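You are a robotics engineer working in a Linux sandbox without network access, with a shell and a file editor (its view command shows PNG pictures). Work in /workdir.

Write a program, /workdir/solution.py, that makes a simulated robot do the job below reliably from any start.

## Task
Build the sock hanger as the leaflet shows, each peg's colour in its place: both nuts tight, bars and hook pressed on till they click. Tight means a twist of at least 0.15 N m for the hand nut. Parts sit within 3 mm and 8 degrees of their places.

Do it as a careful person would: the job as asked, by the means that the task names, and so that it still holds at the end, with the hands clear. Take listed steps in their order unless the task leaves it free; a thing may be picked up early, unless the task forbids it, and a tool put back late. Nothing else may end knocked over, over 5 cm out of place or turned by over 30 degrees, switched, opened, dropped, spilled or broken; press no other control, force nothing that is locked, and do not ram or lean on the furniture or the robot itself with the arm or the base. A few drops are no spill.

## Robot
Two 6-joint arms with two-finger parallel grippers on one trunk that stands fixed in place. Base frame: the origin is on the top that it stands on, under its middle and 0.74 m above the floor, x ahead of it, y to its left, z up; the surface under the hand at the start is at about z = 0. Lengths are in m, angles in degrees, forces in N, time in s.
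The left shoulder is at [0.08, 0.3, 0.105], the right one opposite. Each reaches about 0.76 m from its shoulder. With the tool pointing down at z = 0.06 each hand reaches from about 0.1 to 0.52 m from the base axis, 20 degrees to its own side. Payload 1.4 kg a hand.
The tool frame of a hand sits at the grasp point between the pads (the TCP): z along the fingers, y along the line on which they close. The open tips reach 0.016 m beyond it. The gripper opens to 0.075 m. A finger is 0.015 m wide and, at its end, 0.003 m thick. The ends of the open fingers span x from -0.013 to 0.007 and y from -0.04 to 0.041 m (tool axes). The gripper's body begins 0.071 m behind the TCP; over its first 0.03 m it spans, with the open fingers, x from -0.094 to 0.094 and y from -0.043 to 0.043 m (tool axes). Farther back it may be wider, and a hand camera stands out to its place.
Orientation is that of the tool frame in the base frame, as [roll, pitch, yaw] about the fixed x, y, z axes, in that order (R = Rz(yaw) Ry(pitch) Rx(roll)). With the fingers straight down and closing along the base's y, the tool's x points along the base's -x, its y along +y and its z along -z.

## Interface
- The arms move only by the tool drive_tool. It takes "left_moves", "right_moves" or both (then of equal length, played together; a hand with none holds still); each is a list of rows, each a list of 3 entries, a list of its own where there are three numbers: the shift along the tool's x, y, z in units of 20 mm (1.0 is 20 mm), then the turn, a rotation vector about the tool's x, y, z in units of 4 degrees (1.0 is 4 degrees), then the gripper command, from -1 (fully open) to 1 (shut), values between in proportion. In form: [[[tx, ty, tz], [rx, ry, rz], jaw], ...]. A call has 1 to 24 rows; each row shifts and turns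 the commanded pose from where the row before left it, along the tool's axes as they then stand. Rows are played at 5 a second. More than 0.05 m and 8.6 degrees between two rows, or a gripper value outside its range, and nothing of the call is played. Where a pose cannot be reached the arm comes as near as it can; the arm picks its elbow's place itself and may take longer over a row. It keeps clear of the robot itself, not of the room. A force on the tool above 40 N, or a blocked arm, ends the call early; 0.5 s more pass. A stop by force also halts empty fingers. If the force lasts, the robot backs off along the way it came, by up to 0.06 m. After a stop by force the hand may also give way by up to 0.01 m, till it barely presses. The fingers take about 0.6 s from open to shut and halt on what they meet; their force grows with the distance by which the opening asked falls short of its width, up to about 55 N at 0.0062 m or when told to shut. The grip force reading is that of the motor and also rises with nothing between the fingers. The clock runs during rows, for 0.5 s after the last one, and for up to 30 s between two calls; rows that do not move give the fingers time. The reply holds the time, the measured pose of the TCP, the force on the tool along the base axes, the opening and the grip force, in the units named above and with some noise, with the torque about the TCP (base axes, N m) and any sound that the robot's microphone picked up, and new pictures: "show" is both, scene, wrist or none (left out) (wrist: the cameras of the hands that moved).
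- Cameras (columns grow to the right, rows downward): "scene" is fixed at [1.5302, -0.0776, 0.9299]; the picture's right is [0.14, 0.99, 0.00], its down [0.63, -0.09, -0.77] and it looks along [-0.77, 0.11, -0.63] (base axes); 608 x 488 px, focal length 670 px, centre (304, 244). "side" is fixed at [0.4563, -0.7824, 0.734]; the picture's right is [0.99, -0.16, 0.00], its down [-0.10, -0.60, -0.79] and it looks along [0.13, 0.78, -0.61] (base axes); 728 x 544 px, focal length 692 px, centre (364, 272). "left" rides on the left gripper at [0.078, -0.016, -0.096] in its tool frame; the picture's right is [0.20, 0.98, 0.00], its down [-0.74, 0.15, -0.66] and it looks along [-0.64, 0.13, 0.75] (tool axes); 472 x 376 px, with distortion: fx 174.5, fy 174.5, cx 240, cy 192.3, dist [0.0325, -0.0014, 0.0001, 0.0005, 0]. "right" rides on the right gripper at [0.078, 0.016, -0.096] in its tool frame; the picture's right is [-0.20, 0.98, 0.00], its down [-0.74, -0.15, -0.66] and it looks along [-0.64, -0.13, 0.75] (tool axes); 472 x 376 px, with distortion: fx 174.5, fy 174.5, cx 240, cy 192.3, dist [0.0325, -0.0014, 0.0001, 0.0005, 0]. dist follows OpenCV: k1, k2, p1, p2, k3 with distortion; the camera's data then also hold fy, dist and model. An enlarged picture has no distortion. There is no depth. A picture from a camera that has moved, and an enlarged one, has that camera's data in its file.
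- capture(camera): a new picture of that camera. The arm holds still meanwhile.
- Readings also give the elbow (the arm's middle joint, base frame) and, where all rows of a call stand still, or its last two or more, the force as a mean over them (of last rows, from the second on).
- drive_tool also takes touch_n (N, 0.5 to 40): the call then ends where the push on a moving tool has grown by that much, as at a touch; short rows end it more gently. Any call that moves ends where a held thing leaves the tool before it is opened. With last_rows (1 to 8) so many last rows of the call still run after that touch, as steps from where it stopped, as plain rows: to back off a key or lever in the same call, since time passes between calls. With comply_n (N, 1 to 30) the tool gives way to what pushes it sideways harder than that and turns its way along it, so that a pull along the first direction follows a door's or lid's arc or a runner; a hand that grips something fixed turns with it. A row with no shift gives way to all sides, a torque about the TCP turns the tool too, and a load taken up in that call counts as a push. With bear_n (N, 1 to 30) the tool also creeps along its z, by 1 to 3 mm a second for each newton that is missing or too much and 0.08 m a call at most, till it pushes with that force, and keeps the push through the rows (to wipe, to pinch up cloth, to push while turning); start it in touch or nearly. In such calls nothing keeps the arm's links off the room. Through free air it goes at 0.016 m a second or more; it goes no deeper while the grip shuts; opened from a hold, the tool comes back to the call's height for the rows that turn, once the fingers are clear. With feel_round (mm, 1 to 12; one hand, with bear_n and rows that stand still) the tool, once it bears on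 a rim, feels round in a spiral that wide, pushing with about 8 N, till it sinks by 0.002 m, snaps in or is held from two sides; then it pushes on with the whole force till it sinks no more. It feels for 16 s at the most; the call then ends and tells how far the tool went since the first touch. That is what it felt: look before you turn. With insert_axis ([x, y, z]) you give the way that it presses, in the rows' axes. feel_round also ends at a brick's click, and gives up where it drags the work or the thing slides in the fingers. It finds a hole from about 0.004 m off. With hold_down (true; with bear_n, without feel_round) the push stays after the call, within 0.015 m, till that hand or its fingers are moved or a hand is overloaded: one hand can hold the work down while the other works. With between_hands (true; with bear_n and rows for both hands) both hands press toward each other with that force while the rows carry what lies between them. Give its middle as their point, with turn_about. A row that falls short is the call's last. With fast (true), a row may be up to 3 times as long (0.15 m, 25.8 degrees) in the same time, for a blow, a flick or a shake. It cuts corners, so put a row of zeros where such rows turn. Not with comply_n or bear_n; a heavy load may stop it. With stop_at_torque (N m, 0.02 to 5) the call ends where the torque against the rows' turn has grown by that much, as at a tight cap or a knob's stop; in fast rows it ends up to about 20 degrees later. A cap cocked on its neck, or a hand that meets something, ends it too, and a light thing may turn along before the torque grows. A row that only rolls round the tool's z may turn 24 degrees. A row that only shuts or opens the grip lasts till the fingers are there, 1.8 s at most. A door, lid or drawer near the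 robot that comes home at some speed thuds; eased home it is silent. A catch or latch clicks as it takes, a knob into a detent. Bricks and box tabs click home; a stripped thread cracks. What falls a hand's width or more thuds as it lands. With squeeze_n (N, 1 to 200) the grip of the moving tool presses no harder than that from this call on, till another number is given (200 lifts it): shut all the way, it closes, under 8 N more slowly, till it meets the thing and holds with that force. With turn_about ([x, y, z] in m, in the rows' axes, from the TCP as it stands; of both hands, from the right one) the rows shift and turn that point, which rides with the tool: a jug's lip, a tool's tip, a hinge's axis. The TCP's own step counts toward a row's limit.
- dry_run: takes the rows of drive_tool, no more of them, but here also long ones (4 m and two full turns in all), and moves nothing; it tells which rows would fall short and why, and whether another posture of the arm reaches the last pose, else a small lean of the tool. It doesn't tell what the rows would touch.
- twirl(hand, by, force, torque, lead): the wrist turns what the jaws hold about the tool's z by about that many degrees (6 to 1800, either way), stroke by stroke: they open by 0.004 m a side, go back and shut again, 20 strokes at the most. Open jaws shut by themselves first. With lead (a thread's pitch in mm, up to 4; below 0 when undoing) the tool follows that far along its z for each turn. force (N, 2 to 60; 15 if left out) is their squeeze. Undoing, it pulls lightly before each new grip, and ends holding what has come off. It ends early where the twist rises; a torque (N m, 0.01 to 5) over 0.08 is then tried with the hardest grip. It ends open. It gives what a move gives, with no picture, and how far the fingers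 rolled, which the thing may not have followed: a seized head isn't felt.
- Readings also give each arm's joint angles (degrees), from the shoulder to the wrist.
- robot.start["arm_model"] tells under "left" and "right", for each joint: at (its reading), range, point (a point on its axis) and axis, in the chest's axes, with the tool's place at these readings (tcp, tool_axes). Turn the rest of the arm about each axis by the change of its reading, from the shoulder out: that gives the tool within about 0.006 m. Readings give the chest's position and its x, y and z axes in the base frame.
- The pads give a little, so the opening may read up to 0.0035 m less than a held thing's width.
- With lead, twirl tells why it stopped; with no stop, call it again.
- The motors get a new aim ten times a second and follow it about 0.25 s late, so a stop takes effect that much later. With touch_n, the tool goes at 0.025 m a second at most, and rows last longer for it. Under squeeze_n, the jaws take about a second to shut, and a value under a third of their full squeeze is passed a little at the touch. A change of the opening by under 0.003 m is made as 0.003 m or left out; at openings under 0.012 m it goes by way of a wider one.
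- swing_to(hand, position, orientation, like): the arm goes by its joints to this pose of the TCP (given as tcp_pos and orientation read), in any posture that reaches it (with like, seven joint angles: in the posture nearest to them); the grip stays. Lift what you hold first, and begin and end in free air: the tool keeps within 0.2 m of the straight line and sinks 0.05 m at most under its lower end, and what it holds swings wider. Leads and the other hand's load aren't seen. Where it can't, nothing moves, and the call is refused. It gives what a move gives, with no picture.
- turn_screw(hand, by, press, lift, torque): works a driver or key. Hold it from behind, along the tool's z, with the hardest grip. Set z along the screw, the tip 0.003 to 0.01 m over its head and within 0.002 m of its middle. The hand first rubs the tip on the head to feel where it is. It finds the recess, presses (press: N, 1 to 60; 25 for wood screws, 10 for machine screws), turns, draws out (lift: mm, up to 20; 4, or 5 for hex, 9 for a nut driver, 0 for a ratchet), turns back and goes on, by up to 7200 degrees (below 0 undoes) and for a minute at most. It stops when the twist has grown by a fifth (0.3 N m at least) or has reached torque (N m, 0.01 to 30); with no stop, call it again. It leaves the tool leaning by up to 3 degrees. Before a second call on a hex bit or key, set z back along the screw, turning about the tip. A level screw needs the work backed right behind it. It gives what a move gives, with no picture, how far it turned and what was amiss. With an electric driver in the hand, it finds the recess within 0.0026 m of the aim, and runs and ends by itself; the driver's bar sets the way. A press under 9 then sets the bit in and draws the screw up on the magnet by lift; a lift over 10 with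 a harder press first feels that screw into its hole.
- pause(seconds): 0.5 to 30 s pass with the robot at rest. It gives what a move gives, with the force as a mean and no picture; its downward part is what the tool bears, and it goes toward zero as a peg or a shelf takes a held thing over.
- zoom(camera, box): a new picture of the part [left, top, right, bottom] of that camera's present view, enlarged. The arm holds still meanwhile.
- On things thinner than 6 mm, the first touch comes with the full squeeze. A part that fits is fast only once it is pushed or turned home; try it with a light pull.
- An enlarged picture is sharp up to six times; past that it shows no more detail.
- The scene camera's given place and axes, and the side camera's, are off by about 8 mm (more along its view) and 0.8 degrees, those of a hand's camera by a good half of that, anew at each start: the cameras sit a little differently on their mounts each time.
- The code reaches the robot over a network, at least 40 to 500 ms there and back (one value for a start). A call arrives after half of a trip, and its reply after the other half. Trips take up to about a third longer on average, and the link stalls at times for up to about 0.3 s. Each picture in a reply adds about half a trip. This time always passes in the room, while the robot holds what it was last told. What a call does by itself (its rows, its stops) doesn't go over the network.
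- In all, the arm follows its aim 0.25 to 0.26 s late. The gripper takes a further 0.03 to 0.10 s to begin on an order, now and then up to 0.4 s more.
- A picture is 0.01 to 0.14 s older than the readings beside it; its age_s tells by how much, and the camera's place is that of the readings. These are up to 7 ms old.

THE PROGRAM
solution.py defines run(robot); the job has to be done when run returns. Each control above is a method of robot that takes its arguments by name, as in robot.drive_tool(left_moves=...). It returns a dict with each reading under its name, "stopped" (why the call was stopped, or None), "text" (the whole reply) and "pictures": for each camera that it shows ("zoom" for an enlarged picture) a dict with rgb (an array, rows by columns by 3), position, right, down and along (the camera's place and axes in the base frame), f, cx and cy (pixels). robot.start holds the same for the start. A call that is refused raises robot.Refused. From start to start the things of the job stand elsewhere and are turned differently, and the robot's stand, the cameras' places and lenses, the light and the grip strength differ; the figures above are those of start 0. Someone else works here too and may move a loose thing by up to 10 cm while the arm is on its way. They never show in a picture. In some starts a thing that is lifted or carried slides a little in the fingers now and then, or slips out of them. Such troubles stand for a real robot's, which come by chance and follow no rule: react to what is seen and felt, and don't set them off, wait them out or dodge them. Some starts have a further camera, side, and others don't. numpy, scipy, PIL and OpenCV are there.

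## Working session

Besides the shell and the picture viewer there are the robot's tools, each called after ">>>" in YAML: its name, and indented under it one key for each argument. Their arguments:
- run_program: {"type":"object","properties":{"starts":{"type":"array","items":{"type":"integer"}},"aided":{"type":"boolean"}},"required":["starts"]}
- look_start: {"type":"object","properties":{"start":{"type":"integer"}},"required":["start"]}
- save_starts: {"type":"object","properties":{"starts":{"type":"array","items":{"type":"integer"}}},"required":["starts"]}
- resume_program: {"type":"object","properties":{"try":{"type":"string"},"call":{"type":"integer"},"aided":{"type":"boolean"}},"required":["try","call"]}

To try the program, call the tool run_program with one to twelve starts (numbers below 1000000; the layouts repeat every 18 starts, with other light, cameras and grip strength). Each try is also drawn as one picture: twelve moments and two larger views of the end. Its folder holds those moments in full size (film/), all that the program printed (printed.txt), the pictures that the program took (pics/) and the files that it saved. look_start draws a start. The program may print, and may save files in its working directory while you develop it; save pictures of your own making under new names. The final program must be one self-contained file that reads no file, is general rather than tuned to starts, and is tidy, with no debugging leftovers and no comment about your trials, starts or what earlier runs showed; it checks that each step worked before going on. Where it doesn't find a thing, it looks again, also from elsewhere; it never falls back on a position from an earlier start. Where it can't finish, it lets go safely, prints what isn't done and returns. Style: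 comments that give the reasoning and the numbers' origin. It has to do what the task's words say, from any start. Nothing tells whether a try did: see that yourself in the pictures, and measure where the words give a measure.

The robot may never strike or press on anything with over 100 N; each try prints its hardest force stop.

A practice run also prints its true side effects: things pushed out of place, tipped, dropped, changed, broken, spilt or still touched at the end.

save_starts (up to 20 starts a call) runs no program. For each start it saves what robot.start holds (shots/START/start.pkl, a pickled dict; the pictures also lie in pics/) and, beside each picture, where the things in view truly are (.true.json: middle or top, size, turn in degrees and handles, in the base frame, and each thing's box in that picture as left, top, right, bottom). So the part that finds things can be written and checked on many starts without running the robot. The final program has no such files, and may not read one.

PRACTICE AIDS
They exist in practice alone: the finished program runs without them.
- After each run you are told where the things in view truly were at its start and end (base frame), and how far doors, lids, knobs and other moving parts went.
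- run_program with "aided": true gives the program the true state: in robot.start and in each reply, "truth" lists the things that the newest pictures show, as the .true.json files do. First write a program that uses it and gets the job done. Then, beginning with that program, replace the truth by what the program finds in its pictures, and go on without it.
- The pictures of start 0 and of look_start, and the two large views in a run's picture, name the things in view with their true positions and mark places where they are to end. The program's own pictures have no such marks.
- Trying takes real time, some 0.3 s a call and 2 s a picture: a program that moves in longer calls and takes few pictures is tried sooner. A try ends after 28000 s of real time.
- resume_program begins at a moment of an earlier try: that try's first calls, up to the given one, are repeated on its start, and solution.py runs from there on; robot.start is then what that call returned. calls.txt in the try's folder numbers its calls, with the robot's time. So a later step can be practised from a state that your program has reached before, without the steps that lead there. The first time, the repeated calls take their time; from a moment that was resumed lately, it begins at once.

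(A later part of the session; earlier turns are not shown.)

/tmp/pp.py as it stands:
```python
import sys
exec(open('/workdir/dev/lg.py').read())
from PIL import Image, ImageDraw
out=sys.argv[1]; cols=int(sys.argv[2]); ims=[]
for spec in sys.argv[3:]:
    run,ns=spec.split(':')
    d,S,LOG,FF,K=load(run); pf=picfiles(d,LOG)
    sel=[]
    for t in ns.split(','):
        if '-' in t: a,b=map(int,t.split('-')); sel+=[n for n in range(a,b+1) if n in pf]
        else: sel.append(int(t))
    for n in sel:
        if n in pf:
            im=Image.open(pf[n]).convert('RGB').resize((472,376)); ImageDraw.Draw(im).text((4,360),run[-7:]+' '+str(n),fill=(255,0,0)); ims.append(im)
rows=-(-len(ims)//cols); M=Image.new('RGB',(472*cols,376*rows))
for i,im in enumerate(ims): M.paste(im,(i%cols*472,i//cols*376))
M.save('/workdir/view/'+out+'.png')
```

```bash
cd /workdir && awk '{n=substr($1,2)+0} n>=273&&n<=298' runs/044_start0/trace.txt | cut -c1-260 | head -50; python3 dev/pp.py m65 4 044_start0:274-279 && sed -n 1,110p src/75_finding.py
```

```text
[273 304s] fit 174 0.85/1051 right:1.5,0.2 cam:0.6,0.0 bar:0.2,1.6(0.86/262) spine:0.2,0.1(0.89/349) cpu0.2
[273 304s] bar [ 0.09  0.19 -0.08  1.52 -0.19  0.24] spine [ 0.2  -0.2   0.08  1.57 -0.02  0.07]
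[273 304s] press right bar (30, 90) 12.4 34.0 46
[276 306s] fit 175 0.72/1376 right:1.6,0.3 cam:1.2,0.1 spine:0.3,0.2(0.85/319) cpu0.2
[279 310s] TROUBLE the bar is not where it was
[281 310s] fit 176 0.87/1972 tray:0.1,0.0(0.83/964) cpu0.3
[281 310s] tray [-0.06  0.03  0.    0.    0.01 -0.01]
[283 310s] fit 177 0.98/53 blue:0.3,1.2(0.98/53) cpu0.1
[283 310s] fit 178 0.93/56 blue:1.0,1.6(0.93/56) cpu0.0
[283 310s] fit 179 0.97/59 blue:0.5,0.9(0.97/59) cpu0.0
[283 310s] fit 180 0.83/52 blue:0.3,0.4(0.83/52) cpu0.0
[283 310s] fit 181 0.98/64 yellow:0.4,0.4(0.98/64) cpu0.0
[283 310s] fit 182 0.85/62 yellow:0.6,0.5(0.85/62) cpu0.0
[283 310s] fit 183 0.98/49 yellow:0.3,0.3(0.98/49) cpu0.0
[283 310s] fit 184 1.00/22 yellow:0.5,1.0(1.00/22) cpu0.0
[283 310s] fit 185 0.71/42 red:0.5,0.6(0.71/42) cpu0.0
[283 310s] fit 186 1.00/32 red:0.2,0.5(1.00/32) cpu0.0
[283 310s] fit 187 0.81/43 nut:2.2,0.3(0.81/43) cpu0.0
[283 310s] fit 188 0.93/42 nut:0.3,0.3(0.93/42) cpu0.0
[283 310s] fit 189 0.85/33 post:1.0,0.4(0.85/33) cpu0.0
[283 310s] fit 190 1.00/1 hook:0.3,0.1(1.00/1) cpu0.0
[283 310s] strays []
[284 310s] fit 191 0.89/990 cam:1.2,0.0 spine:0.1,0.1(0.94/143) cpu0.1
[285 310s] fit 192 0.81/1115 cam:0.9,0.0 spine:0.2,0.2(0.92/158) cpu0.1
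[285 310s] fit 193 1.00/186 bar:0.4,2.7(1.00/186) cpu0.0
[285 310s] locate bar 1.38 [-80.39  -0.75  89.54   0.11   1.06   0.23]
[289 320s] fit 194 0.72/635 left:1.6,0.3 cpu0.1
[289 320s] fit 195 0.97/238 bar:1.0,3.2(0.97/238) cpu0.0
[289 320s] locate bar 1.36 [-79.96  -0.81  88.41   1.48   0.13   0.23]
[289 320s] press right bar (27, 90) 29.4 34.0 42
[293 328s] fit 196 0.73/1376 right:1.5,0.4 cam:0.2,0.0 spine:0.3,0.1(0.87/321) cpu0.2
[296 331s] TROUBLE the bar is not where it was
[298 331s] fit 197 0.86/1959 tray:0.0,0.0(0.80/961) cpu0.4
[298 331s] tray [ 0.02  0.02  0.    0.   -0.01  0.01]


# ---------------------------------------------------------------- finding things

def paint_distance(features, paint):
    """How unlike a paint each colour is, in standard deviations. Shade and sheen change the
    brightness and the saturation much, but the hue hardly at all."""
    nominal = PAINT_FEATURES[paint]
    vivid = np.linalg.norm(nominal[..., 1:], axis=-1)
    hue, off = unit(nominal[..., 1:]), features - nominal * (1, 0.8, 0.8)
    along = np.sum(off[..., 1:] * hue, -1)
    across = np.linalg.norm(off[..., 1:] - along[..., None] * hue, axis=-1)
    return np.sqrt((off[..., 0] / (0.11 + 0.28 * vivid)) ** 2 + (along / (0.05 + 0.18 * vivid)) ** 2 + (across / 0.05) ** 2)


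class Clues:
    """A view at a third of its size, beside what the known things would look like in it."""

    def __init__(self, view, known=()):
        self.view, self.features = view, view.features(1.0)[1::3, 1::3]
        grid = np.stack(np.meshgrid(*(np.arange(1, size, 3) for size in view.size)), -1)
        self.rays = view.rays(grid.reshape(-1, 2))
        self.depth, self.paint = np.full(grid.shape[:2], np.inf), np.full(grid.shape[:2], -1)
        self.explain(list(known) + view.shades)
        mat = self.paint == PAINTS.index('mat')
        if mat.mean() > 0.02:  # the mat is a neutral grey, so it shows the camera's colour cast
            self.features = self.features - np.median(self.features[mat] - PAINT_FEATURES[self.paint[mat]], 0) * np.float32([0, 1, 1])

    def explain(self, bodies):
        depth, paint = (hit.reshape(self.depth.shape) for hit in first_hits(bodies, self.view.eye.world()[:3, 3], self.rays))
        self.paint, self.depth = np.where(depth < self.depth, paint, self.paint), np.minimum(depth, self.depth)

    def seek(self, paint):
        """Rates each pixel, from -1 to 1, for showing this paint rather than what is known to be there."""
        paint = PAINTS.index(paint)
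        known = np.where(self.paint < 0, 2.5, np.minimum(paint_distance(self.features, self.paint), 3))
        for ground in ('mat', 'table'):  # these shine, so they are compared with themselves, as a whole and nearby
            mask = self.paint == PAINTS.index(ground)
            if mask.any():
                blur = self.view.f / 3 * 0.02 / np.median(self.depth[mask])
                near = cv2.GaussianBlur(np.dstack([self.features, mask]) * mask[..., None], (0, 0), blur)[mask]
                usual = np.array(np.broadcast_arrays(np.median(self.features[mask], 0), near[:, :3] / near[:, 3:]))
                known[mask] = np.minimum(np.linalg.norm(self.features[mask] - usual, axis=2).min(0) / 0.07, 3)
        self.rating = np.clip(np.maximum(known, 1.2) - np.maximum(paint_distance(self.features, paint), 1.2), -0.4, 1)
        alike = cv2.dilate((self.paint == paint).astype(np.uint8), np.ones((3, 3))) > 0
        self.rating[alike] = np.minimum(self.rating[alike], 0)
        wide = cv2.GaussianBlur(self.rating, (0, 0), self.view.f / 3 * 0.025 / np.median(self.depth[self.paint >= 0]))
        self.rating -= np.clip(2 * wide - 0.3, 0, np.maximum(self.rating, 0))  # no part is as big as a table or an arm

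    def rate(self, points):
        """The rating at each point, or 0 where it can't be seen."""
        local = apply(inv(self.view.eye.world()), points).astype(np.float32)
        at = np.floor((self.view.centre + 0.5 + self.view.f * local[..., :2] / np.maximum(local[..., 2:], 0.01)) / 3).astype(int)
        inside = np.all((at >= 0) & (at < self.rating.shape[::-1]), -1)
        column, row = np.moveaxis(at * inside[..., None], -1, 0)
        return self.rating[row, column] * (inside & (np.linalg.norm(local, axis=-1) < self.depth[row, column] + 4 * MM))


def merits(clues, Ts, points, weights=1.0):
    """How well the views agree with a thing's points, for each of a batch of its poses."""
    out = []
    for batch in np.array_split(Ts, len(Ts) // 4000 + 1):
        placed = points @ batch[:, :3, :3].transpose(0, 2, 1) + batch[:, None, :3, 3]
        out.append(sum(clue.rate(placed) for clue in clues))
    return np.mean(np.concatenate(out) * weights, 1)


def likeness(clues, Ts, name):
    """The merits of poses of a part. Its lit side tells most: in the shade, grey is as dark as the mat."""
    points, normals = CORES[name]
    lit = np.clip(Ts[:, 2, :3] @ normals.T + 0.25, 0, 1)
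    return merits(clues, Ts, points, lit / lit.mean(1, keepdims=True))


def apart(places, merit, distance, most):
    """Indices of the best places, no two of them close together."""
    picks, left = [], np.argsort(-merit)
    while len(left) and len(picks) < most:
        picks.append(left[0])
        left = left[np.linalg.norm(places[left] - places[left[0]], axis=1) > distance]
    return picks


def core_points(shape, count=120):
    """Points just under the surface of a shape, and the way out from each."""
    points = np.random.default_rng(0).uniform(shape.low, shape.high, (40000, 3))
    points = points[np.abs(shape.gap(points) + 1.2 * MM) < 0.7 * MM][:count]
    return points, unit(shape.gap(points[:, None] + 2.5 * MM * np.eye(3)) - shape.gap(points[:, None] - 2.5 * MM * np.eye(3)))


def patch(x, y, counts):
    """Points (m) of a grid over a level oblong (mm), and points 15 mm outside its rim."""
    xs, ys = (np.linspace(low + 15, high - 15, count) for (low, high), count in zip((x, y), counts))
    inside = [(a, b, 0) for a in xs for b in ys]
    outside = [(a, b, 0) for a in xs for b in (y[0] - 15, y[1] + 15)] + [(a, b, 0) for a in (x[0] - 15, x[1] + 15) for b in ys]
    return np.array(inside + outside) * MM, np.r_[np.ones(len(inside)), -np.ones(len(outside))]


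def bar_marks():
    """Patches on each long face of a bar, at the hub and at the eyes: the face's normal, nine points of the
    patch and then six on the shank beside it, and whether the patch is a hole."""
    for normal, y in itertools.product(turns(1, np.arange(4) * 90 * DEG)[:, :, 2], (-BAR_EYE, 0, BAR_EYE)):
        flank, across = abs(normal[0]) > 0.5, np.cross(normal, (0, 1, 0))
        depth, shank = ((9.85 if y else 8.5), 6.45) if flank else (BEAM / 2, BEAM / 2)
        rows = [(depth, y + k * (4 if y else 2)) for k in (-1, 0, 1)] + [(shank, 0.72 * y + k * (3 if y else 16)) for k in (-1, 1)]
        points = [out * normal + (0, along, BEAM / 2) + k * across for out, along in rows for k in (-2, 0, 2)]
        yield normal, np.array(points) * MM, not flank and (y != 0 or normal[2] < 0)


BAR_MARKS = list(bar_marks())
```

View /workdir/view/m65.png

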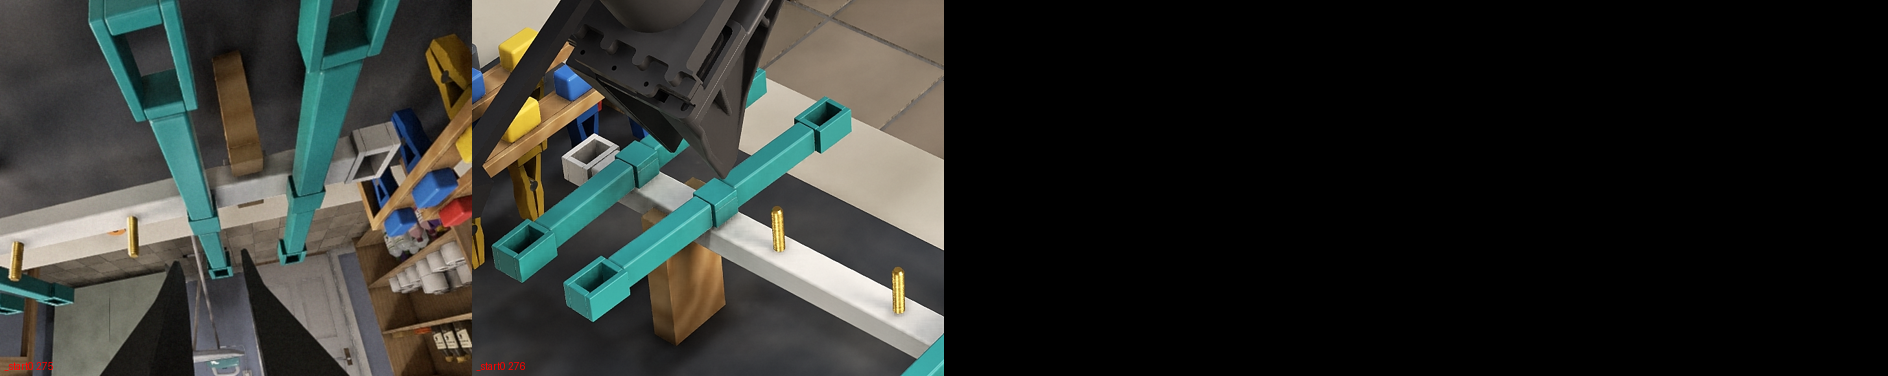

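```bash
cd /workdir && sed -n 111,490p src/75_finding.py
```

```text
PAGE = LEAFLET_BOARD @ pose(rot_z(math.pi) @ rot_x(90 * DEG))  # x to the reader's right, y up the page
SEATS = {'spine': [shift(z=SPINE_TOP * MM)],
         **dict.fromkeys(COLOURS, [shift(x * MM, k * RACK_PITCH * MM, RACK_TOP * MM) for x in RACK_ROWS for k in range(-2, 3)])}
KIT_LIST = ['spine'] + 4 * ['blue'] + 4 * ['yellow'] + 2 * ['red'] + 4 * ['bar'] + 2 * ['nut'] + ['post', 'hook']
RESTS = np.array([np.eye(3), rot_x(math.pi), rot_x(90 * DEG), rot_x(-90 * DEG), rot_y(90 * DEG), rot_y(-90 * DEG)])
CELL = 3 * MM
CELLS = np.stack(np.meshgrid(np.arange(-0.5, 0.47, CELL), np.arange(-0.36, 0.19, CELL), [0.0], indexing='ij'), -1)[:, :, 0]
ON_MAT = np.all(np.abs(CELLS[..., :2]) < (0.37, 0.128), -1)
UNKNOWN_SHAPE = Shape([box(about(0, 740), about(0, 255), (0, SPINE_TOP + STUD_HEIGHT), 'clear', lines='none')])
# Postures with the hand off the tray and over the bare table, against which the black fingers show well.
ASIDE = {'left': [np.array([swing, -20, 95, 72, 0, 0]) * DEG for swing in (60, 40)],
         'right': [np.array([-40, -25, 75, pitch, yaw, 0]) * DEG for pitch, yaw in ((76, 0), (60, -15), (60, 15))]}
CORES = {name: core_points(SHAPES[name]) for name in KIT_LIST}
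EYES = [[(x, BAR_EYE), (x, -BAR_EYE), (-x, -BAR_EYE), (-x, BAR_EYE)] for x in TENONS[::-1]] + [[(SPINE_EYE, 0), (-SPINE_EYE, 0)]]
PLAN_MIDDLE, PLAN_SCALE = np.array([100.8, 44.6]), 0.364
PART_PAINTS = {'spine': 'white', 'bar': 'teal', 'nut': 'orange', 'post': 'grey', 'hook': 'white', **{c: c for c in COLOURS}}


def spine_doubt(part=None):
    """The spine has little play in its cradle, but the weight of one peg rolls it by up to 6 degrees."""
    if part is not None and part.name in COLOURS:
        return spread((0.5, 0.7, 0.7), (2.5, 0.15, 0.1))
    return spread((0.5, 0.3, 0.4), (0.4, 0.15, 0.1))


class Finder(Cell):
    def named(self, name, parent):
        return [thing for thing in self.things if thing.name == name and thing.parent is parent]

    # --- looking

    def sight(self, camera, part):
        """How many points of a part's outline a fixed camera would show, enlarged."""
        width, height = 6 * camera.size
        picture = {'rgb': np.broadcast_to(0, (height, width, 3)), 'f': 6 * camera.f, 'cx': width / 2, 'cy': height / 2}
        return Outline(View(picture, camera.frame), part, self.scene(), 6).plain.sum()

    def look(self, arm, region, free=(), witness=None, cameras=1, pressed=False, attempts=4):
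        """Fits the hand and the free things to its camera's view of a region, and to the views of
        the fixed cameras that show most of the `witness`: the one lacks depth, the others detail."""
        fixed = [] if witness is None else sorted(self.fixed, key=lambda camera: -self.sight(camera, witness))[:cameras]
        steady = [] if pressed else self.kit()
        bodies = [thing for thing in self.things if thing in steady or set(thing.chain()) & set(free)]
        shots = [(camera, np.r_[region, apply(witness.world(), witness.shape.corners)]) for camera in fixed]
        return self.fit([(arm.camera, region)] + shots, list(free), bodies, attempts)

    def lookout(self, arm, point, earlier=()):
        """A pose of the hand, well clear of things, from which its camera sees a point past the
        fingers; if it can be, from another side than from the `earlier` places."""
        outward = math.atan2(*(point - arm.kin.base)[1::-1])
        best, others = (-math.inf, None), [body for body in self.scene() if body not in arm.bodies()]
        for turn, tilt, distance in itertools.product((0, -30, 30, -60, 60), (0, 15, 30, 45, 60), (0.25, 0.33, 0.42, 0.55)):
            rot = pointing(outward + turn * DEG, tilt * DEG)
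            sight = rot @ rot_y(-17 * DEG)[:, 2]  # the middle of what the hand leaves free of the picture
            place = point - distance * sight
            T = pose(rot, place - rot @ arm.camera.frame.T[:3, 3])
            joints = arm.joints(T)[None]
            if arm.kin.margin(joints) < 8 * DEG:
                continue
            hidden = first_hits(others, place, unit(cube(point, 0.015) - place))[0] < distance - 0.04
            again = sum(max(0, sight @ unit(point - other)) ** 12 for other in earlier)
            merit = -8 * distance - abs(turn) / 100 - 4 * hidden.mean() - 4 * again
            if merit > best[0] and self.gaps(arm, joints, 0.03, self.other(arm).bodies(), reach=0.04).min() > 0.035:
                best = (merit, T)
        return best

    # --- the tray and the leaflet

    def standing_places(self, clues, face, size, counts, most):
        """The likeliest poses of a big thing that stands on the table within the arms' reach and
        turns an oblong face to the camera."""
        points, weights = patch(*size, counts)
        points, clues = apply(face, points), [clues]
        x, y, yaw = np.reshape(np.meshgrid(np.arange(0.1, 0.8, 0.03), np.arange(-0.6, 0.7, 0.03), np.arange(0, 360, 8) * DEG), (3, -1))
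        Ts = poses(turns(2, yaw), np.c_[x, y, 0 * x])
        Ts = Ts[np.sum((Ts @ face)[:, :3, 2] * unit(clues[0].view.eye.T[:3, 3] - Ts[:, :3, 3]), 1) > 0.15]
        for size in (1, 0.6, 0.3):
            best = Ts[np.argsort(-merits(clues, Ts, points, weights))[:300]]
            jitter = self.random.standard_normal((15, 300, 3)) * size
            Ts = (best @ poses(turns(2, jitter[..., 2] * 3 * DEG), jitter * (0.012, 0.012, 0))).reshape(-1, 4, 4)
        ends = np.c_[Ts[:, :2, 3], 0.2 * Ts[:, :2, 0]]
        return Ts[apart(ends, merits(clues, Ts, points, weights), 0.02, most)]

    def find_tray(self, camera):
        """The mat is a dark oblong on the light table; the holders on it tell its ends apart."""
        clues = Clues(self.snap(camera))
        clues.rating = np.clip((np.percentile(clues.features[..., 0], 85) - 0.22 - clues.features[..., 0]) / 0.1, -1, 1)
        tray, told, best = Frame(np.eye(4), standing(10, 1.5), None, SHAPES['tray'], 'tray'), camera.frame.T, (0.45, None)
        for T in self.standing_places(clues, np.eye(4), (about(0, 740), about(0, 255)), (10, 4), 2):
            for turn in (0, math.pi):
                tray.T = T @ pose(rot_z(turn))
                support = Fit([clues.view], [tray], self.scene() + [tray], [camera.frame, tray]).solve().support()[0]
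                best = best_of([best, (support, tray.T, camera.frame.T)])
                camera.frame.T = told
        say('tray', camera.name, best[0])
        return None if best[1] is None else best[1:]

    def find_leaflet(self, guesses=()):
        """The page is light and has print all over it. From behind, it is found only near one of the guesses."""
        clues = [Clues(self.snap(camera), self.stand) for camera in self.fixed]
        for clue in clues:
            light = clue.view.features(0.6)[..., 0]
            paper = cv2.morphologyEx(light, cv2.MORPH_CLOSE, np.ones((7, 7)))
            near = clue.view.f * 0.02 / np.linalg.norm(clue.view.eye.T[:3, 3] - self.tray.T[:3, 3])
            ink = cv2.GaussianBlur(((paper - light > 0.06) & (paper > np.percentile(light, 85) - 0.15)).astype(np.float32), (0, 0), near)
            clue.rating = np.clip(np.minimum((paper - np.percentile(light, 85) + 0.2) / 0.08, ink / 0.04 - 1), -1, 1)[1::3, 1::3]
        leaflet, best = Frame(np.eye(4), standing(15, 4), None, SHAPES['leaflet'], 'leaflet'), (0.55, None)
        pages = [self.standing_places(clue, PAGE, (about(0, LEAFLET_WIDTH), (0, LEAFLET_SLOPE)), (7, 5), 10) for clue in clues]
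        for leaflet.T in itertools.chain(guesses, *pages):
            support, count = Fit([clue.view for clue in clues], [leaflet], self.scene() + [leaflet], [leaflet]).solve().support()
            best = best_of([best, (support * min(1, count / 100), leaflet.T)])
        say('leaflet', best[0])
        return best[1]

    def pin_to_robot(self):
        """The fixed cameras' places are told to some 2 cm. The arms' feet, whose places are
        exact, show by how much they, and with them the tray, have to be shifted."""
        robot = Frame(shift(*self.tray.T[:2, 3]), standing(20, 0.8))
        feet = [Frame(inv(robot.T) @ arm.foot.T, None, robot, FOOT_SHAPE) for arm in self.arms]
        scene = self.things + feet + [body for arm in self.arms for body in arm.bodies()]
        for camera in self.fixed:
            view = self.snap(camera, cube(self.arms[0].foot.T[:3, 3] * (1, 1, 0), (0.09, 0.15, 0.02)))
            fit = Fit([view], feet, scene, [robot]).solve(24)
            say('pin', *fit.support(), fit.strayed() * MMD)
            if fit.support()[0] > 0.42:  # the feet show a good half of their outline; a wrong fit finds a third
                break
            fit.undo()
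        for frame in [self.tray, self.leaflet] + [camera.frame for camera in self.fixed]:
            frame.T = fit.priors[0] @ inv(robot.T) @ frame.T

    def read_colours(self, camera):
        """The pegs' colours for each group of eyes, from the leaflet's view from above."""
        spots = [apply(self.leaflet.T @ PAGE, [(np.array(eye) * PLAN_SCALE + PLAN_MIDDLE + (dx, dy)).tolist() + [0]
                                               for eye in eyes for dx in (-1, 1) for dy in (-2, 2)] * np.full(3, MM))
                 for eyes in EYES]
        view = self.snap(camera, np.concatenate([cube(spot, 0.02) for spot in np.concatenate(spots)]))
        seen = [cv2.remap(view.features(0.8), view.pixels(points)[None].astype(np.float32), None, cv2.INTER_LINEAR) for points in spots]
        unlike = {order: [np.median(paint_distance(features, PAINTS.index(paint))) for features, paint in zip(seen, order)]
                  for order in itertools.permutations(COLOURS)}
        best, second = sorted(unlike, key=lambda order: sum(unlike[order]))[:2]
        say('colours', best, np.array(unlike[best]), np.array(unlike[second]))
        return best if max(unlike[best]) < 3.5 and sum(unlike[second]) > sum(unlike[best]) + 3 else None

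    # --- the parts

    def relief(self):
        """The height of what a part could lie on, over the cells of the tray's surroundings:
        once for all known things, and once without the high ones, under which a part can roll."""
        above = apply(self.tray.T, 100 * UP)
        rays = unit(apply(self.tray.T, CELLS.reshape(-1, 3)) - above)
        top = np.maximum(above[2] + rays[:, 2] * first_hits(self.things, above, rays)[0], 0).reshape(CELLS.shape[:2])
        return np.array([top, np.where(top > 0.04, MAT_TOP * MM, top)])

    def guesses(self, name, clues, area, rests):
        """Likely poses of a loose part in an area of the cells. Poses are drawn at random round the
        spots where the views agree on its colour, let down on what lies there, and the fittest breed."""
        shape, relief, to_tray, out = SHAPES[name], self.relief(), inv(self.tray.T), []

        def dropped(Ts, layer):
            skin = apply(to_tray, SKINS[name] @ Ts[:, :3, :3].transpose(0, 2, 1) + Ts[:, None, :3, 3])
            cell = np.clip(np.rint((skin - CELLS[0, 0])[..., :2] / CELL).astype(int), 0, np.array(CELLS.shape[:2]) - 1)
            Ts[:, 2, 3] += np.max(relief[layer, cell[..., 0], cell[..., 1]] - skin[..., 2], 1) + shape.r.max()
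            return Ts

        def drawn(seed, count):
            rot = turns(2, self.random.uniform(0, 2 * math.pi, count)) @ self.random.choice(rests, count)
            at_seed = np.einsum('nij,nj->ni', rot, self.random.choice(CORES[name][0], count))
            return dropped(poses(rot, spots[seed] - at_seed + self.random.normal(0, 3 * MM, (count, 3))), layers[seed])

        heights = np.arange(6 * MM, max(shape.high[2] - shape.low[2], 0.02), 0.01)
        some = area & np.all(np.indices(area.shape) % 2, 0)
        spots = CELLS[some] + UP * (relief[:, None, some, None] + heights[:, None, None])
        layers, spots = np.repeat((0, 1), spots[0].size // 3), apply(self.tray.T, spots.reshape(-1, 3))
        merit = merits(clues, poses(np.eye(3), spots), cube(np.zeros(3), 3 * MM)[[0, 3, 5, 6]]) + 0.01 * layers
        seeds = apart(spots, merit, 0.02, 30)
        promise = np.array([likeness(clues, drawn(seed, 250), name).max() for seed in seeds])
        for seed in np.array(seeds)[apart(spots[seeds], promise, max(0.025, 0.5 * shape.radius), 5)]:
            Ts = drawn(seed, 1500)
            for size in 0.7 ** np.arange(6):
                best = Ts[np.argsort(-likeness(clues, Ts, name))[:40]]
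                steps = self.random.normal(0, size * 4 * MM, (8, 40, 3))
                rot = turns(2, 2 * steps[..., 2] / shape.radius) @ best[:, :3, :3]
                young = poses(rot, best[:, :3, 3] + (best[:, :3, :3] - rot) @ shape.middle + steps)
                Ts = np.r_[best, dropped(young.reshape(-1, 4, 4), layers[seed])]
                if size > 0.6:
                    out += list(Ts[apart(Ts[:, :3, :3].reshape(-1, 9), likeness(clues, Ts, name), 1.5, 3)[1:]])
            out.append(Ts[np.argmax(likeness(clues, Ts, name))])
        return np.reshape(out, (-1, 4, 4))

    def proof(self, part, clues):
        """Fits a part to the views' edges, and rates it by these and by its colour."""
        fit = Fit([clue.view for clue in clues], [part], self.things + self.stand + [part], [part]).solve()
        return fit.rating() + 0.3 * min(1.0, likeness(clues, part.T[None], part.name)[0])

    def likeliest(self, name, clues, near=np.zeros(3), reach=math.inf, enough=0.85, seats=()):
        """The rating and pose of the part of this kind that the views show best among what is not yet known.
        A true pose rates about 1 and a false one about 0.5. Of poses that fit about as well, the plainest
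        wins: in a seat, upright, level, askew."""
        for clue in clues:
            clue.seek(PART_PAINTS[name])
        part, found = Frame(np.eye(4), spread(0.4, 0.5), None, SHAPES[name], name), [(0.0, None)]
        seats = np.array(list(seats) + [self.tray.T @ seat for seat in SEATS.get(name, ())])
        if len(seats):
            part.T = seat = seats[np.argmax(likeness(clues, seats, name))]
            rating = self.proof(part, clues)
            found.append((rating + 0.15 * (rating > 0.65), seat))
        around = np.linalg.norm(apply(self.tray.T, CELLS)[..., :2] - near[:2], axis=2) < reach
        turn = 3 * MM / part.shape.radius / DEG
        for area, upright in itertools.product((around & ON_MAT, around & ~ON_MAT), (True, False)):
            if area.sum() < 20 or best_of(found)[0] > enough:
                continue
            Ts, level = self.guesses(name, clues, area, RESTS[:1] if upright else RESTS[1:]), []
            for part.T in Ts[np.argsort(-likeness(clues, Ts, name))[:10]]:
                axes = block_diag(part.T[:3, :3], part.T[:3, :3])
                part.cov = axes.T @ standing(2.5, turn) @ axes
                level.append((self.proof(part, clues) + 0.06 + 0.06 * upright, part.T))
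            found += level
            part.cov = spread(2.5, 1.5 * turn)
            for _, part.T in sorted(level, key=lambda entry: -entry[0])[:4 * (best_of(found)[0] < enough)]:
                found.append((self.proof(part, clues), part.T))
        say('locate', name, round(best_of(found)[0], 2), None if len(found) == 1 else pose_step(self.tray.world(), best_of(found)[1]) * MMD)
        return best_of(found)

    def hole_merit(self, bar, view):
        """How well a view bears out a bar's holes, which differ from the faces round them by 0.2 or more."""
        merit, T, eye = 0.0, bar.world(), view.eye.world()[:3, 3]
        others = [body for body in self.scene() + view.shades if body is not bar]
        for normal, points, holed in BAR_MARKS:
            sight, pixels = apply(T, points) - eye, view.pixels(apply(T, points))
            facing = -unit(sight[4]) @ T[:3, :3] @ normal
            if facing > 0.3 and np.all((pixels > 0) & (pixels < view.size)) and np.all(first_hits(others, eye, unit(sight))[0] > np.linalg.norm(sight, axis=1)):
                seen = cv2.remap(view.features(0.9), pixels[None].astype(np.float32), None, cv2.INTER_LINEAR)[0]
                contrast = np.median(np.linalg.norm(seen[:9] - np.median(seen[9:], 0), axis=1))
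                HM.append((holed, round(facing, 2), round(float(contrast), 2)))
                merit += facing * min(contrast / 0.11 - 1, 1) * (1 if holed else -1)
        return merit

    def tell_roll(self, bar, views):
        """A bar's outline is much the same on whichever face it lies; its eyes and its socket tell which is up."""
        first, middle, found = bar.T, shift(z=BEAM / 2 * MM), []
        views = views + [self.snap(camera, apply(bar.world(), bar.shape.corners)) for camera in self.fixed]
        for quarter in range(4):
            bar.T, bar.cov = first @ middle @ pose(rot_y(quarter * 90 * DEG)) @ inv(middle), spread(1.5, (0.7, 3, 0.7))
            edges = Fit(views, [bar], self.scene() + [bar], [bar]).solve().rating()
            merit = sum(self.hole_merit(bar, view) for view in views) + 6 * edges
            found.append((merit, bar.T) if quarter else (merit + 0.5 * (lean_of(first) < DEG), first))
        say('roll', np.array([merit for merit, _ in found]))
        bar.T = best_of(found)[1]

    def locate(self, name, clues, least, **limits):
        rating, T = self.likeliest(name, clues, **limits)
        if rating < least:
            return None
        part = self.add(name, inv(self.tray.T) @ T, self.tray)
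        for clue in clues:
            clue.explain([part])
        return part

    def keepsake(self, view):
        """Clues from a view, which stay true when the arms move on."""
        view.eye = Frame(view.eye.world())
        view.shades = [Frame(body.world(), shape=body.shape) for arm in self.arms for body in arm.bodies()]
        return Clues(view, self.things + self.stand)

    def fixed_clues(self, regions, free=()):
        clues = []
        for camera in self.fixed:
            fit = self.fit([(camera, region) for region in regions], list(free), self.kit())
            self.keep(fit)
            clues += [self.keepsake(view) for view in fit.views]
        return clues

    def hand_clues(self, arms, point, size, earlier=()):
        """Takes a hand to where it overlooks a point; what it sees of known things also calibrates it."""
        places = [clue.view.eye.T[:3, 3] for clue in earlier]
        _, T, arm = best_of([(*self.lookout(arm, point, places), arm) for arm in arms])
        if T is None:
            return []
        try:
            self.rest(self.other(arm))
            self.travel(arm, T, 0.03)
        except Trouble as trouble:
            print(trouble)
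            return []
        fit = self.fit([(arm.camera, None), (arm.camera, cube(point, (size, size, 0.04)))], [], self.kit())
        self.keep(fit)
        return [self.keepsake(fit.views[1])]

    def find_furniture(self):
        """Finds the tray and the leaflet, and brings the fixed cameras into one frame with the tray."""
        seen = {camera: self.find_tray(camera) for camera in self.fixed}
        seen = {camera: result for camera, result in seen.items() if result}
        if not seen:
            return False
        self.things, self.fixed = [], list(seen)
        self.tray = self.add('tray', seen[self.fixed[0]][0])
        for camera, (tray, eye) in seen.items():
            camera.frame.T, camera.frame.cov = self.tray.T @ inv(tray) @ eye, spread((3, 3, 8), 0.3)
        leaflet = self.find_leaflet()
        if leaflet is not None:
            self.leaflet = self.add('leaflet', leaflet)
        return leaflet is not None

    def survey(self):
        """Finds everything, and calibrates the hand cameras and the left arm on the way."""
        left, right = self.arms
        for posture in (left.joints(shift(z=0.04) @ left.hand.T), self.HOME['left'], None):
            if self.find_furniture():
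                break
            if posture is None:
                raise Trouble('the tray and the leaflet are not both to be seen')
            self.travel(left, posture)
        self.pin_to_robot()

        # Till the parts are found, the arms keep out of the whole space that they could fill.
        self.stand.append(Frame(np.eye(4), None, self.tray, UNKNOWN_SHAPE))
        left.slide(shift(z=0.04) @ left.hand.T)
        right.slide(shift(0, -0.01, 0.03) @ right.hand.T)
        for arm in (right, left):
            if not any(self.travel(arm, posture) or self.find_mount(arm) for posture in ASIDE[arm.side]):
                raise Trouble(f'the {arm.side} camera does not show its fingers')

        on_tray = lambda x: apply(self.tray.T, (x, 0, 0.04))
        clues = self.fixed_clues([apply(self.tray.T, cube((x, 0, 0.05), (0.2, 0.14, 0.05))) for x in (-0.2, 0.2)])
        missing = [name for name in KIT_LIST if name not in SEATS or not self.locate(name, clues, 0.85, reach=0)]
        for least, spots in ((0.85, (-0.3, 0.05)), (0.85, (-0.33,)), (0.82, (-0.1, -0.3)), (0.78, (0.2, -0.33))):
            for x in spots if missing else ():
                clues += self.hand_clues([left], on_tray(x), 0.13, clues)
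            missing = [name for name in missing if not self.locate(name, clues, least)]
        self.stand.pop()
        if missing:
            raise Trouble('not found: ' + ', '.join(missing))
        self.spine = self.named('spine', self.tray)[0]

    def seek(self, part, seats):
        """Looks for a lost part in ever wider circles round where it last was."""
        clues, last = [], part.world()[:3, 3] * (1, 1, 0) + 0.05 * UP
        for least, size in ((0.85, 0.14), (0.75, 0.14), (0.7, 0.25), (0.62, 0.45)):
            limits = dict(near=last, reach=1.4 * size, enough=1.1)
            self.spine.cov = spine_doubt(part)
            clues += self.fixed_clues([cube(last, (size, size, 0.05))], [self.spine])
            rating, T = self.likeliest(part.name, clues, seats=[base.world() @ T for base, T in seats], **limits)
            spot = (apply(T, part.shape.middle), part.shape.radius + 0.04) if rating > 0.65 else (last, size)
            clues += self.hand_clues(self.arms, *spot, clues)
            rating, T = self.likeliest(part.name, clues, seats=[base.world() @ T for base, T in seats], **limits)
            if rating > least:
                part.T, part.parent = inv(self.tray.T) @ T, self.tray
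                if part.name == 'bar' and not any(np.allclose(T, base.world() @ seat) for base, seat in seats if base is self.spine):
                    self.tell_roll(part, [clue.view for clue in clues])
                return True
        return False

    def strays(self, things, region):
        """Those of the things that the fixed cameras don't show where they are thought to be."""
        views, out = [self.snap(camera, region) for camera in self.fixed], []
        for thing in things:
            thing.cov = spread(1.5, 1.5)
            fit = Fit(views, [thing], self.scene(), [thing]).solve()
            fit.undo()
            out += [] if fit.shows(thing, 0.45) else [thing]
        say('strays', [thing.name for thing in out])
        return out

    def refind(self, part, seats):
        """Finds a part that has slipped or been moved, which may be in one of the seats (a base and a pose
        on it each), and then any loose neighbour that is no longer where it was."""
        self.things.remove(part)
        self.refit_tray()
        loose = [thing for thing in self.things if thing.parent is self.tray and thing is not self.spine]
        strays = self.strays(loose, cube(part.world()[:3, 3] * (1, 1, 0.4), (0.16, 0.16, 0.05)))
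        self.things = [thing for thing in self.things if thing not in strays]
        self.missed = [thing for thing in [part] + strays if thing.parent is not ROOM]
        found = self.seek(part, seats)
        self.things.append(part)
        for thing in strays:
            self.seek(thing, [(thing.parent, thing.T)])
            self.things.append(thing)
        self.missed = []
        if not found:
            raise Trouble(f'the {part.name} is not to be found')
```

```bash
cd /workdir && sed -n 95,316p src/30_vision.py; cat dev/replay.py | head -60
```

```text
        a, b = apply(to_cam, shape.a[edges]), apply(to_cam, shape.b[edges])

        # Cut the edges to the field of view, then space the points evenly in the picture.
        low, high = (4 - view.centre) / view.f, (view.size - 5 - view.centre) / view.f
        walls = np.array([[1, 0, -low[0]], [-1, 0, high[0]], [0, 1, -low[1]], [0, -1, high[1]], [0, 0, 1]]).T
        room_a, room_b = (p @ walls - [0, 0, 0, 0, 0.015] for p in (a, b))
        cut = room_a / np.where(room_a == room_b, 1e-12, room_a - room_b)
        t0, t1 = np.where(room_a < 0, cut, 0).max(1), np.where(room_b < 0, cut, 1).min(1)
        keep = (t0 < t1) & ~((room_a < 0) & (room_b < 0)).any(1)
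        edges, a, b, t0, t1 = edges[keep], a[keep], b[keep], t0[keep], t1[keep]
        a, b = a + t0[:, None] * (b - a), a + t1[:, None] * (b - a)
        length = view.f * np.linalg.norm(a[:, :2] / a[:, 2:] - b[:, :2] / b[:, 2:], axis=1)
        count = np.floor(length / spacing + (edges * 0.618) % 1).astype(int)
        which = np.repeat(np.arange(len(edges)), count)
        s = (np.arange(len(which)) - np.repeat(np.cumsum(count) - count, count) + 0.5) / count[which]
        s = s * a[which, 2] / (s * a[which, 2] + (1 - s) * b[which, 2])
        edge, t = edges[which], t0[which] + s * (t1 - t0)[which]

        # A rounded edge shows where the line of sight grazes it; a crease shows at its crest.
        run = shape.b[edge] - shape.a[edge]
        core = shape.a[edge] + t[:, None] * run
        crest = unit(shape.n1[edge] + shape.n2[edge])
        out = unit(np.cross(run, core - eye))
        out *= np.where(np.sum(out * crest, 1) < 0, -1, 1)[:, None]
        rim = (front1 != front2)[edge]
        bulge = np.where(rim[:, None], out, crest)
        local = core + shape.r[edge, None] * bulge
        sight = (local - eye) @ body.world()[:3, :3].T
        distance = np.linalg.norm(sight, axis=1)
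        behind, paint = first_hits(scene, view.eye.world()[:3, 3], unit(sight), body, shape.owner[edge])
        own = shape.paints[shape.owner[edge]]
        slack = 0.8 * MM + 1.5 * shape.r[edge]
        seen = (behind > distance - slack) & ~((behind < distance + slack) & (paint == own))

        # Shading can reverse a small step in brightness, but hardly a large one, nor one in hue.
        step = np.where((rim & (paint >= 0))[:, None], PAINT_FEATURES[paint] - PAINT_FEATURES[own], 0)
        step[:, 1:] = np.where((rim & (paint < 0))[:, None], -PAINT_FEATURES[own, 1:], step[:, 1:])
        hued = np.linalg.norm(step[:, 1:], axis=1) > 0.3
        step[:, 0] *= np.where(hued, 0.2, np.abs(step[:, 0]) > 0.3)
        step[~hued, 1:] = 0
        self.step = unit(step)[seen]
        self.plain = (rim & (paint != own))[seen]
        self.local, self.edge, self.t, self.bulge = local[seen], edge[seen], t[seen], bulge[seen]
        normal = (out @ to_cam[:3, :3].T)[seen]
        self.normal = unit(normal[:, :2])
        self.start = view.pixels(apply(body.world(), self.local))

    def offsets(self):
        """How far each point lies outside the place where it was drawn (pixels)."""
        return np.sum((self.view.pixels(apply(self.body.world(), self.local)) - self.start) * self.normal, 1)

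    def gradient(self):
        """The change of the offsets as the points move along the base axes."""
        eye = self.view.eye.world()
        cam = apply(inv(eye) @ self.body.world(), self.local)
        rate = np.c_[self.normal, -np.sum(self.normal * cam[:, :2], 1) / cam[:, 2]] * self.view.f / cam[:, 2:]
        return rate @ eye[:3, :3].T

    def jacobian(self, free):
        points, rate = apply(self.body.world(), self.local), self.gradient()
        out = np.zeros((len(points), 6 * len(free)))
        for i, frame in enumerate(free):
            sign = (frame in self.body.chain()) - (frame in self.view.eye.chain())
            if sign:
                T = frame.world()
                out[:, 6 * i:6 * i + 6] = sign * np.c_[rate @ T[:3, :3], np.cross(points - T[:3, 3], rate) @ T[:3, :3]]
        return out

    def profile(self, steps, pitch, blur):
        """How much the picture looks like each point's edge, at `steps` places to either side."""
        along = np.arange(-steps - 1, steps + 2) * pitch
        total = 0
        for aside in (-1.5, 0.0, 1.5):
            at = (self.start + aside * pitch * self.normal[:, ::-1] * (1, -1))[:, None] + along[:, None] * self.normal[:, None]
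            total = total + cv2.remap(self.view.features(blur), at.astype(np.float32), None, cv2.INTER_LINEAR,
                                      borderMode=cv2.BORDER_REPLICATE)
        slope = (total[:, 2:] - total[:, :-2]) * (blur + 0.7) / (6 * pitch)
        size = np.linalg.norm(slope, axis=2)
        agree = np.einsum('nsk,nk->ns', slope, self.step)
        known = self.step.any(1)[:, None]
        return np.where(known, np.clip(agree, 0, None) * 0.6 + 0.4 * size * (agree > 0), 0.6 * size)


def edge_score(strength):
    return strength / (strength + 0.04)  # a slope of 0.04 is a faint edge, some four times the grain


def edge_peaks(strength, pitch, most=4):
    """Places (pixels) and strengths of the best few edges in each profile."""
    mid, before, after = strength[:, 1:-1], strength[:, :-2], strength[:, 2:]
    peak = np.where((mid > before) & (mid >= after) & (mid > 0.012), mid, 0)
    best = np.argsort(-peak, 1)[:, :most]
    mid, before, after, peak = (np.take_along_axis(v, best, 1) for v in (mid, before, after, peak))
    fine = 0.5 * (before - after) / np.minimum(before - 2 * mid + after, -1e-9)
    return (best + 1 - strength.shape[1] // 2 + np.clip(fine, -0.5, 0.5)) * pitch, peak


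class Fit:
    """Moves the free frames, within their uncertainty, till the bodies' edges lie on edges
    in the views. `scene` is all that can hide them or lie behind them."""

    NOISE = 1.2  # pixels; more than an edge's scatter, since neighbouring points err alike

    def __init__(self, views, bodies, scene, free):
        self.views, self.bodies, self.scene, self.free = views, bodies, scene, free
        self.priors = [frame.T.copy() for frame in free]
        self.prior_cov = np.zeros((6 * len(free),) * 2)
        for i, frame in enumerate(free):
            self.prior_cov[6 * i:6 * i + 6, 6 * i:6 * i + 6] = frame.cov
        self.prior_info = np.linalg.inv(self.prior_cov)
        self.cov, self.outlines, self.matched = self.prior_cov, [], {}
        self.random = np.random.default_rng(0)

    def draw(self, spacing):
        drawn = []
        for view in self.views:
            scene = [body for body in self.scene + view.shades if view.shows(body)]
            drawn += [Outline(view, body, scene, spacing) for body in self.bodies if body in scene]
        self.outlines = [o for o in drawn if len(o.local)]
        return bool(self.outlines)

    def strayed(self):
        return np.concatenate([pose_step(prior, frame.T) for prior, frame in zip(self.priors, self.free)])

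    def move(self, step):
        for i, frame in enumerate(self.free):
            frame.T = step_pose(frame.T, step[6 * i:6 * i + 6])

    def jacobian(self):
        return np.concatenate([o.jacobian(self.free) for o in self.outlines])

    def search(self, scale):
        """Tries many poses at random and closes in on the best; this gets past wrong edges
        that would trap the refinement. Returns how widely it looked (pixels)."""
        if not self.draw(9):
            return 0.0
        J, cov = self.jacobian(), self.prior_cov * scale ** 2
        width = float(np.clip(3 * np.percentile(np.sqrt(np.sum(J @ cov * J, 1)), 80), 4, 90))
        pitch = max(1.0, width / 24)
        steps = int(width / pitch) + 2
        strength = np.concatenate([o.profile(steps, pitch, round(max(1.0, 0.7 * pitch), 1)) for o in self.outlines])
        some = self.random.permutation(len(J))[:500]
        J, score = (J[some] / pitch).astype(np.float32), edge_score(strength[some]).astype(np.float32)
        score -= score.mean(1, keepdims=True)
        score[:, [0, -1]] = 0
        mean, strayed, rows = np.zeros(len(cov)), self.strayed(), np.arange(len(J)) * score.shape[1]
        for soften in (3.0, 2.2, 1.6, 1.2, 0.9, 0.6, 0.4):
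            soft = cv2.GaussianBlur(score, (2 * int(3 * soften) + 3, 1), soften).ravel()
            trials = mean + self.random.standard_normal((1200, len(cov))) @ np.linalg.cholesky(cov).T
            at = np.clip(trials.astype(np.float32) @ J.T + steps + 0.5, 0, 2 * steps).astype(np.int32)
            far = np.sum((trials + strayed) @ self.prior_info * (trials + strayed), 1)
            best = trials[np.argsort(0.1 * far - soft[at + rows].sum(1))[:40]]
            mean, cov = best[:15].mean(0), 1.2 * np.cov(best.T) + 0.08 * cov
        self.move(mean)
        return width

    def refine(self, widths):
        """Least squares on the nearest likely edges, with an ever narrower idea of near."""
        self.matched = {}
        if not self.draw(6):
            return
        steps = int(2.5 * widths[0]) + 2
        place, strength = edge_peaks(np.concatenate([o.profile(steps, 1.0, 0.9) for o in self.outlines]), 1.0)
        merit = edge_score(strength) * np.sqrt(strength / np.maximum(strength[:, :1], 1e-9))
        rows = np.arange(len(place))
        for width in widths:
            J = self.jacobian()
            miss = place - np.concatenate([o.offsets() for o in self.outlines])[:, None]
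            likely = merit * np.exp(-0.5 * (miss / width) ** 2)
            pick = likely.argmax(1)
            miss, weight = miss[rows, pick], likely[rows, pick] / self.NOISE ** 2
            self.cov = np.linalg.inv(J.T * weight @ J + self.prior_info)
            self.move(self.cov @ (J.T @ (weight * miss) - self.prior_info @ self.strayed()))
        found = np.split((np.abs(miss) < 1.5) & (strength[rows, pick] > 0.02),
                         np.cumsum([len(o.local) for o in self.outlines])[:-1])
        self.matched = {(o.view, o.body): hit[o.plain] for o, hit in zip(self.outlines, found)}

    def solve(self, tries=1):
        """Further tries start from poses drawn at random, and the one that finds most edges counts."""
        results = []
        for attempt in range(tries):
            if attempt:
                self.undo()
                self.move(np.linalg.cholesky(self.prior_cov) @ self.random.standard_normal(len(self.prior_cov)))
            scale = 1.0
            while self.search(scale) > 14 and scale > 0.05:
                scale *= 0.35
            self.refine((4, 3, 2.5, 2))
            self.refine((2, 1.5, 1.2, 1, 1))
            results.append((self.rating(), [frame.T for frame in self.free], self.cov, self.matched))
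        _, Ts, self.cov, self.matched = best_of(results)
        for frame, T in zip(self.free, Ts):
            frame.T = T
        return self

    def support(self, body=None, view=None):
        """Which share of the expected outline was found, and how many points that is of."""
        hits = [hit for (v, b), hit in self.matched.items() if body in (None, b) and view in (None, v)]
        hits = np.concatenate(hits) if hits else np.zeros(0)
        return (float(hits.mean()) if len(hits) else 0.0), len(hits)

    def rating(self):
        support, count = self.support()
        return support * count / (count + 15)

    def shows(self, body=None, least=0.4, view=None):
        """Whether enough of an outline was found; the fewer its points, the less they tell against it."""
        support, count = self.support(body, view)
        return support > least - 1 / math.sqrt(count + 1)

    def agrees(self):
        """A right fit finds 0.6 to 0.9 of the outlines in each view, and a wrong one 0.45 at most."""
        return all(self.shows(least=0.55, view=view) for view in self.views)

    def cov_of(self, frame):
        i = 6 * self.free.index(frame)
        return self.cov[i:i + 6, i:i + 6]

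    def undo(self):
        for frame, prior in zip(self.free, self.priors):
            frame.T = prior.copy()

"""Replays a logged run offline: calls get the logged replies, whatever their arguments."""
import sys,os,glob,json,pickle
os.chdir('/workdir')
exec(compile(''.join(open(f).read() for f in sorted(glob.glob('src/*.py'))+['dev/hooks.py']),'/tmp/all.py','exec'))
open('/tmp/all.py','w').write(''.join(open(f).read() for f in sorted(glob.glob('src/*.py'))+['dev/hooks.py']))
sys.path.insert(0,'/workdir/dev')
from montage import montage
class End(BaseException): pass
def rgb(f): return cv2.imread(f)[:,:,::-1].copy()
class Replay:
    class Refused(Exception): pass
    def __init__(s,d,upto=10**9):
        s.d=d=d if '/' in d else 'runs/'+d; S,s.log,s.fits=pickle.load(open(d+'/log.pkl','rb')); s.i=0; s.upto=upto
        S['pictures']={os.path.basename(f)[4:-4]:dict(json.load(open(f[:-4]+'.json')),rgb=rgb(f)) for f in glob.glob(d+'/pics/000_*.png')}
        s.start=S
        fs=sorted(glob.glob(d+'/pics/*_zoom.png'),key=lambda f:int(os.path.basename(f).split('_')[0])); ns=[e[0] for e in s.log if e[1]=='zoom']
        s.files=dict(zip(ns,fs[len(fs)-len(ns):]))
    def seek(s,n): s.i=[e[0] for e in s.log].index(n+1)
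    def __getattr__(s,name):
        if name.startswith('__'): raise AttributeError(name)
        def g(**kw):
            if s.i>=len(s.log) or s.log[s.i][0]>s.upto: raise End('end of log')
            n,nm,k,r,note=s.log[s.i]
            if nm!=name or k.get('camera')!=kw.get('camera'): raise End(f'diverged at {n}: logged {nm} {k.get("camera")}, asked {name} {kw.get("camera")}')
            s.i+=1; r=dict(r)
            if nm=='zoom': r['pictures']={'zoom':dict(r['pictures']['zoom'],rgb=rgb(s.files[n]))}
            return r
        return g
def replay(d,cpname=None,upto=10**9):
    global CHECKPOINT
    LINES.clear(); LOG.clear(); FITS.clear()
    r=Replay(d,upto); rb=Spy(r)
    if cpname:
        CHECKPOINT=base64.b64encode(open(cpname if '/' in cpname else f'{r.d}/cp_{cpname}.pkl','rb').read()); c=restore(rb)
        if rb.n<r.log[-1][0]: r.seek(rb.n)
    else: c=Job(rb); rb.cell=c
    return c
def checkpoint(c,name): pass
def overlay(view,bodies,scene,scale=1,spacing=3):
    im=cv2.resize(view.rgb[:,:,::-1].copy(),None,fx=scale,fy=scale,interpolation=cv2.INTER_CUBIC)
    scene=[b for b in scene if view.shows(b)]
    for b in bodies:
        if not view.shows(b): continue
        o=Outline(view,b,scene,spacing/scale)
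        for (u,v),pl in zip(o.start,o.plain):
            im[min(int((v+.5)*scale),im.shape[0]-1),min(int((u+.5)*scale),im.shape[1]-1)]=(0,255,0) if pl else (255,0,255)
    return im
def put(a,q,w=None):
    q=a.joints(q) if np.ndim(q)==2 else q
    a.q=a.reading_for(q); a.q=a.reading_for(q); a.place()
    if w is not None:
        a.width=w
        for f,s in zip(a.fingers,(-1,1)): f.T=shift(y=s*w/2)
```

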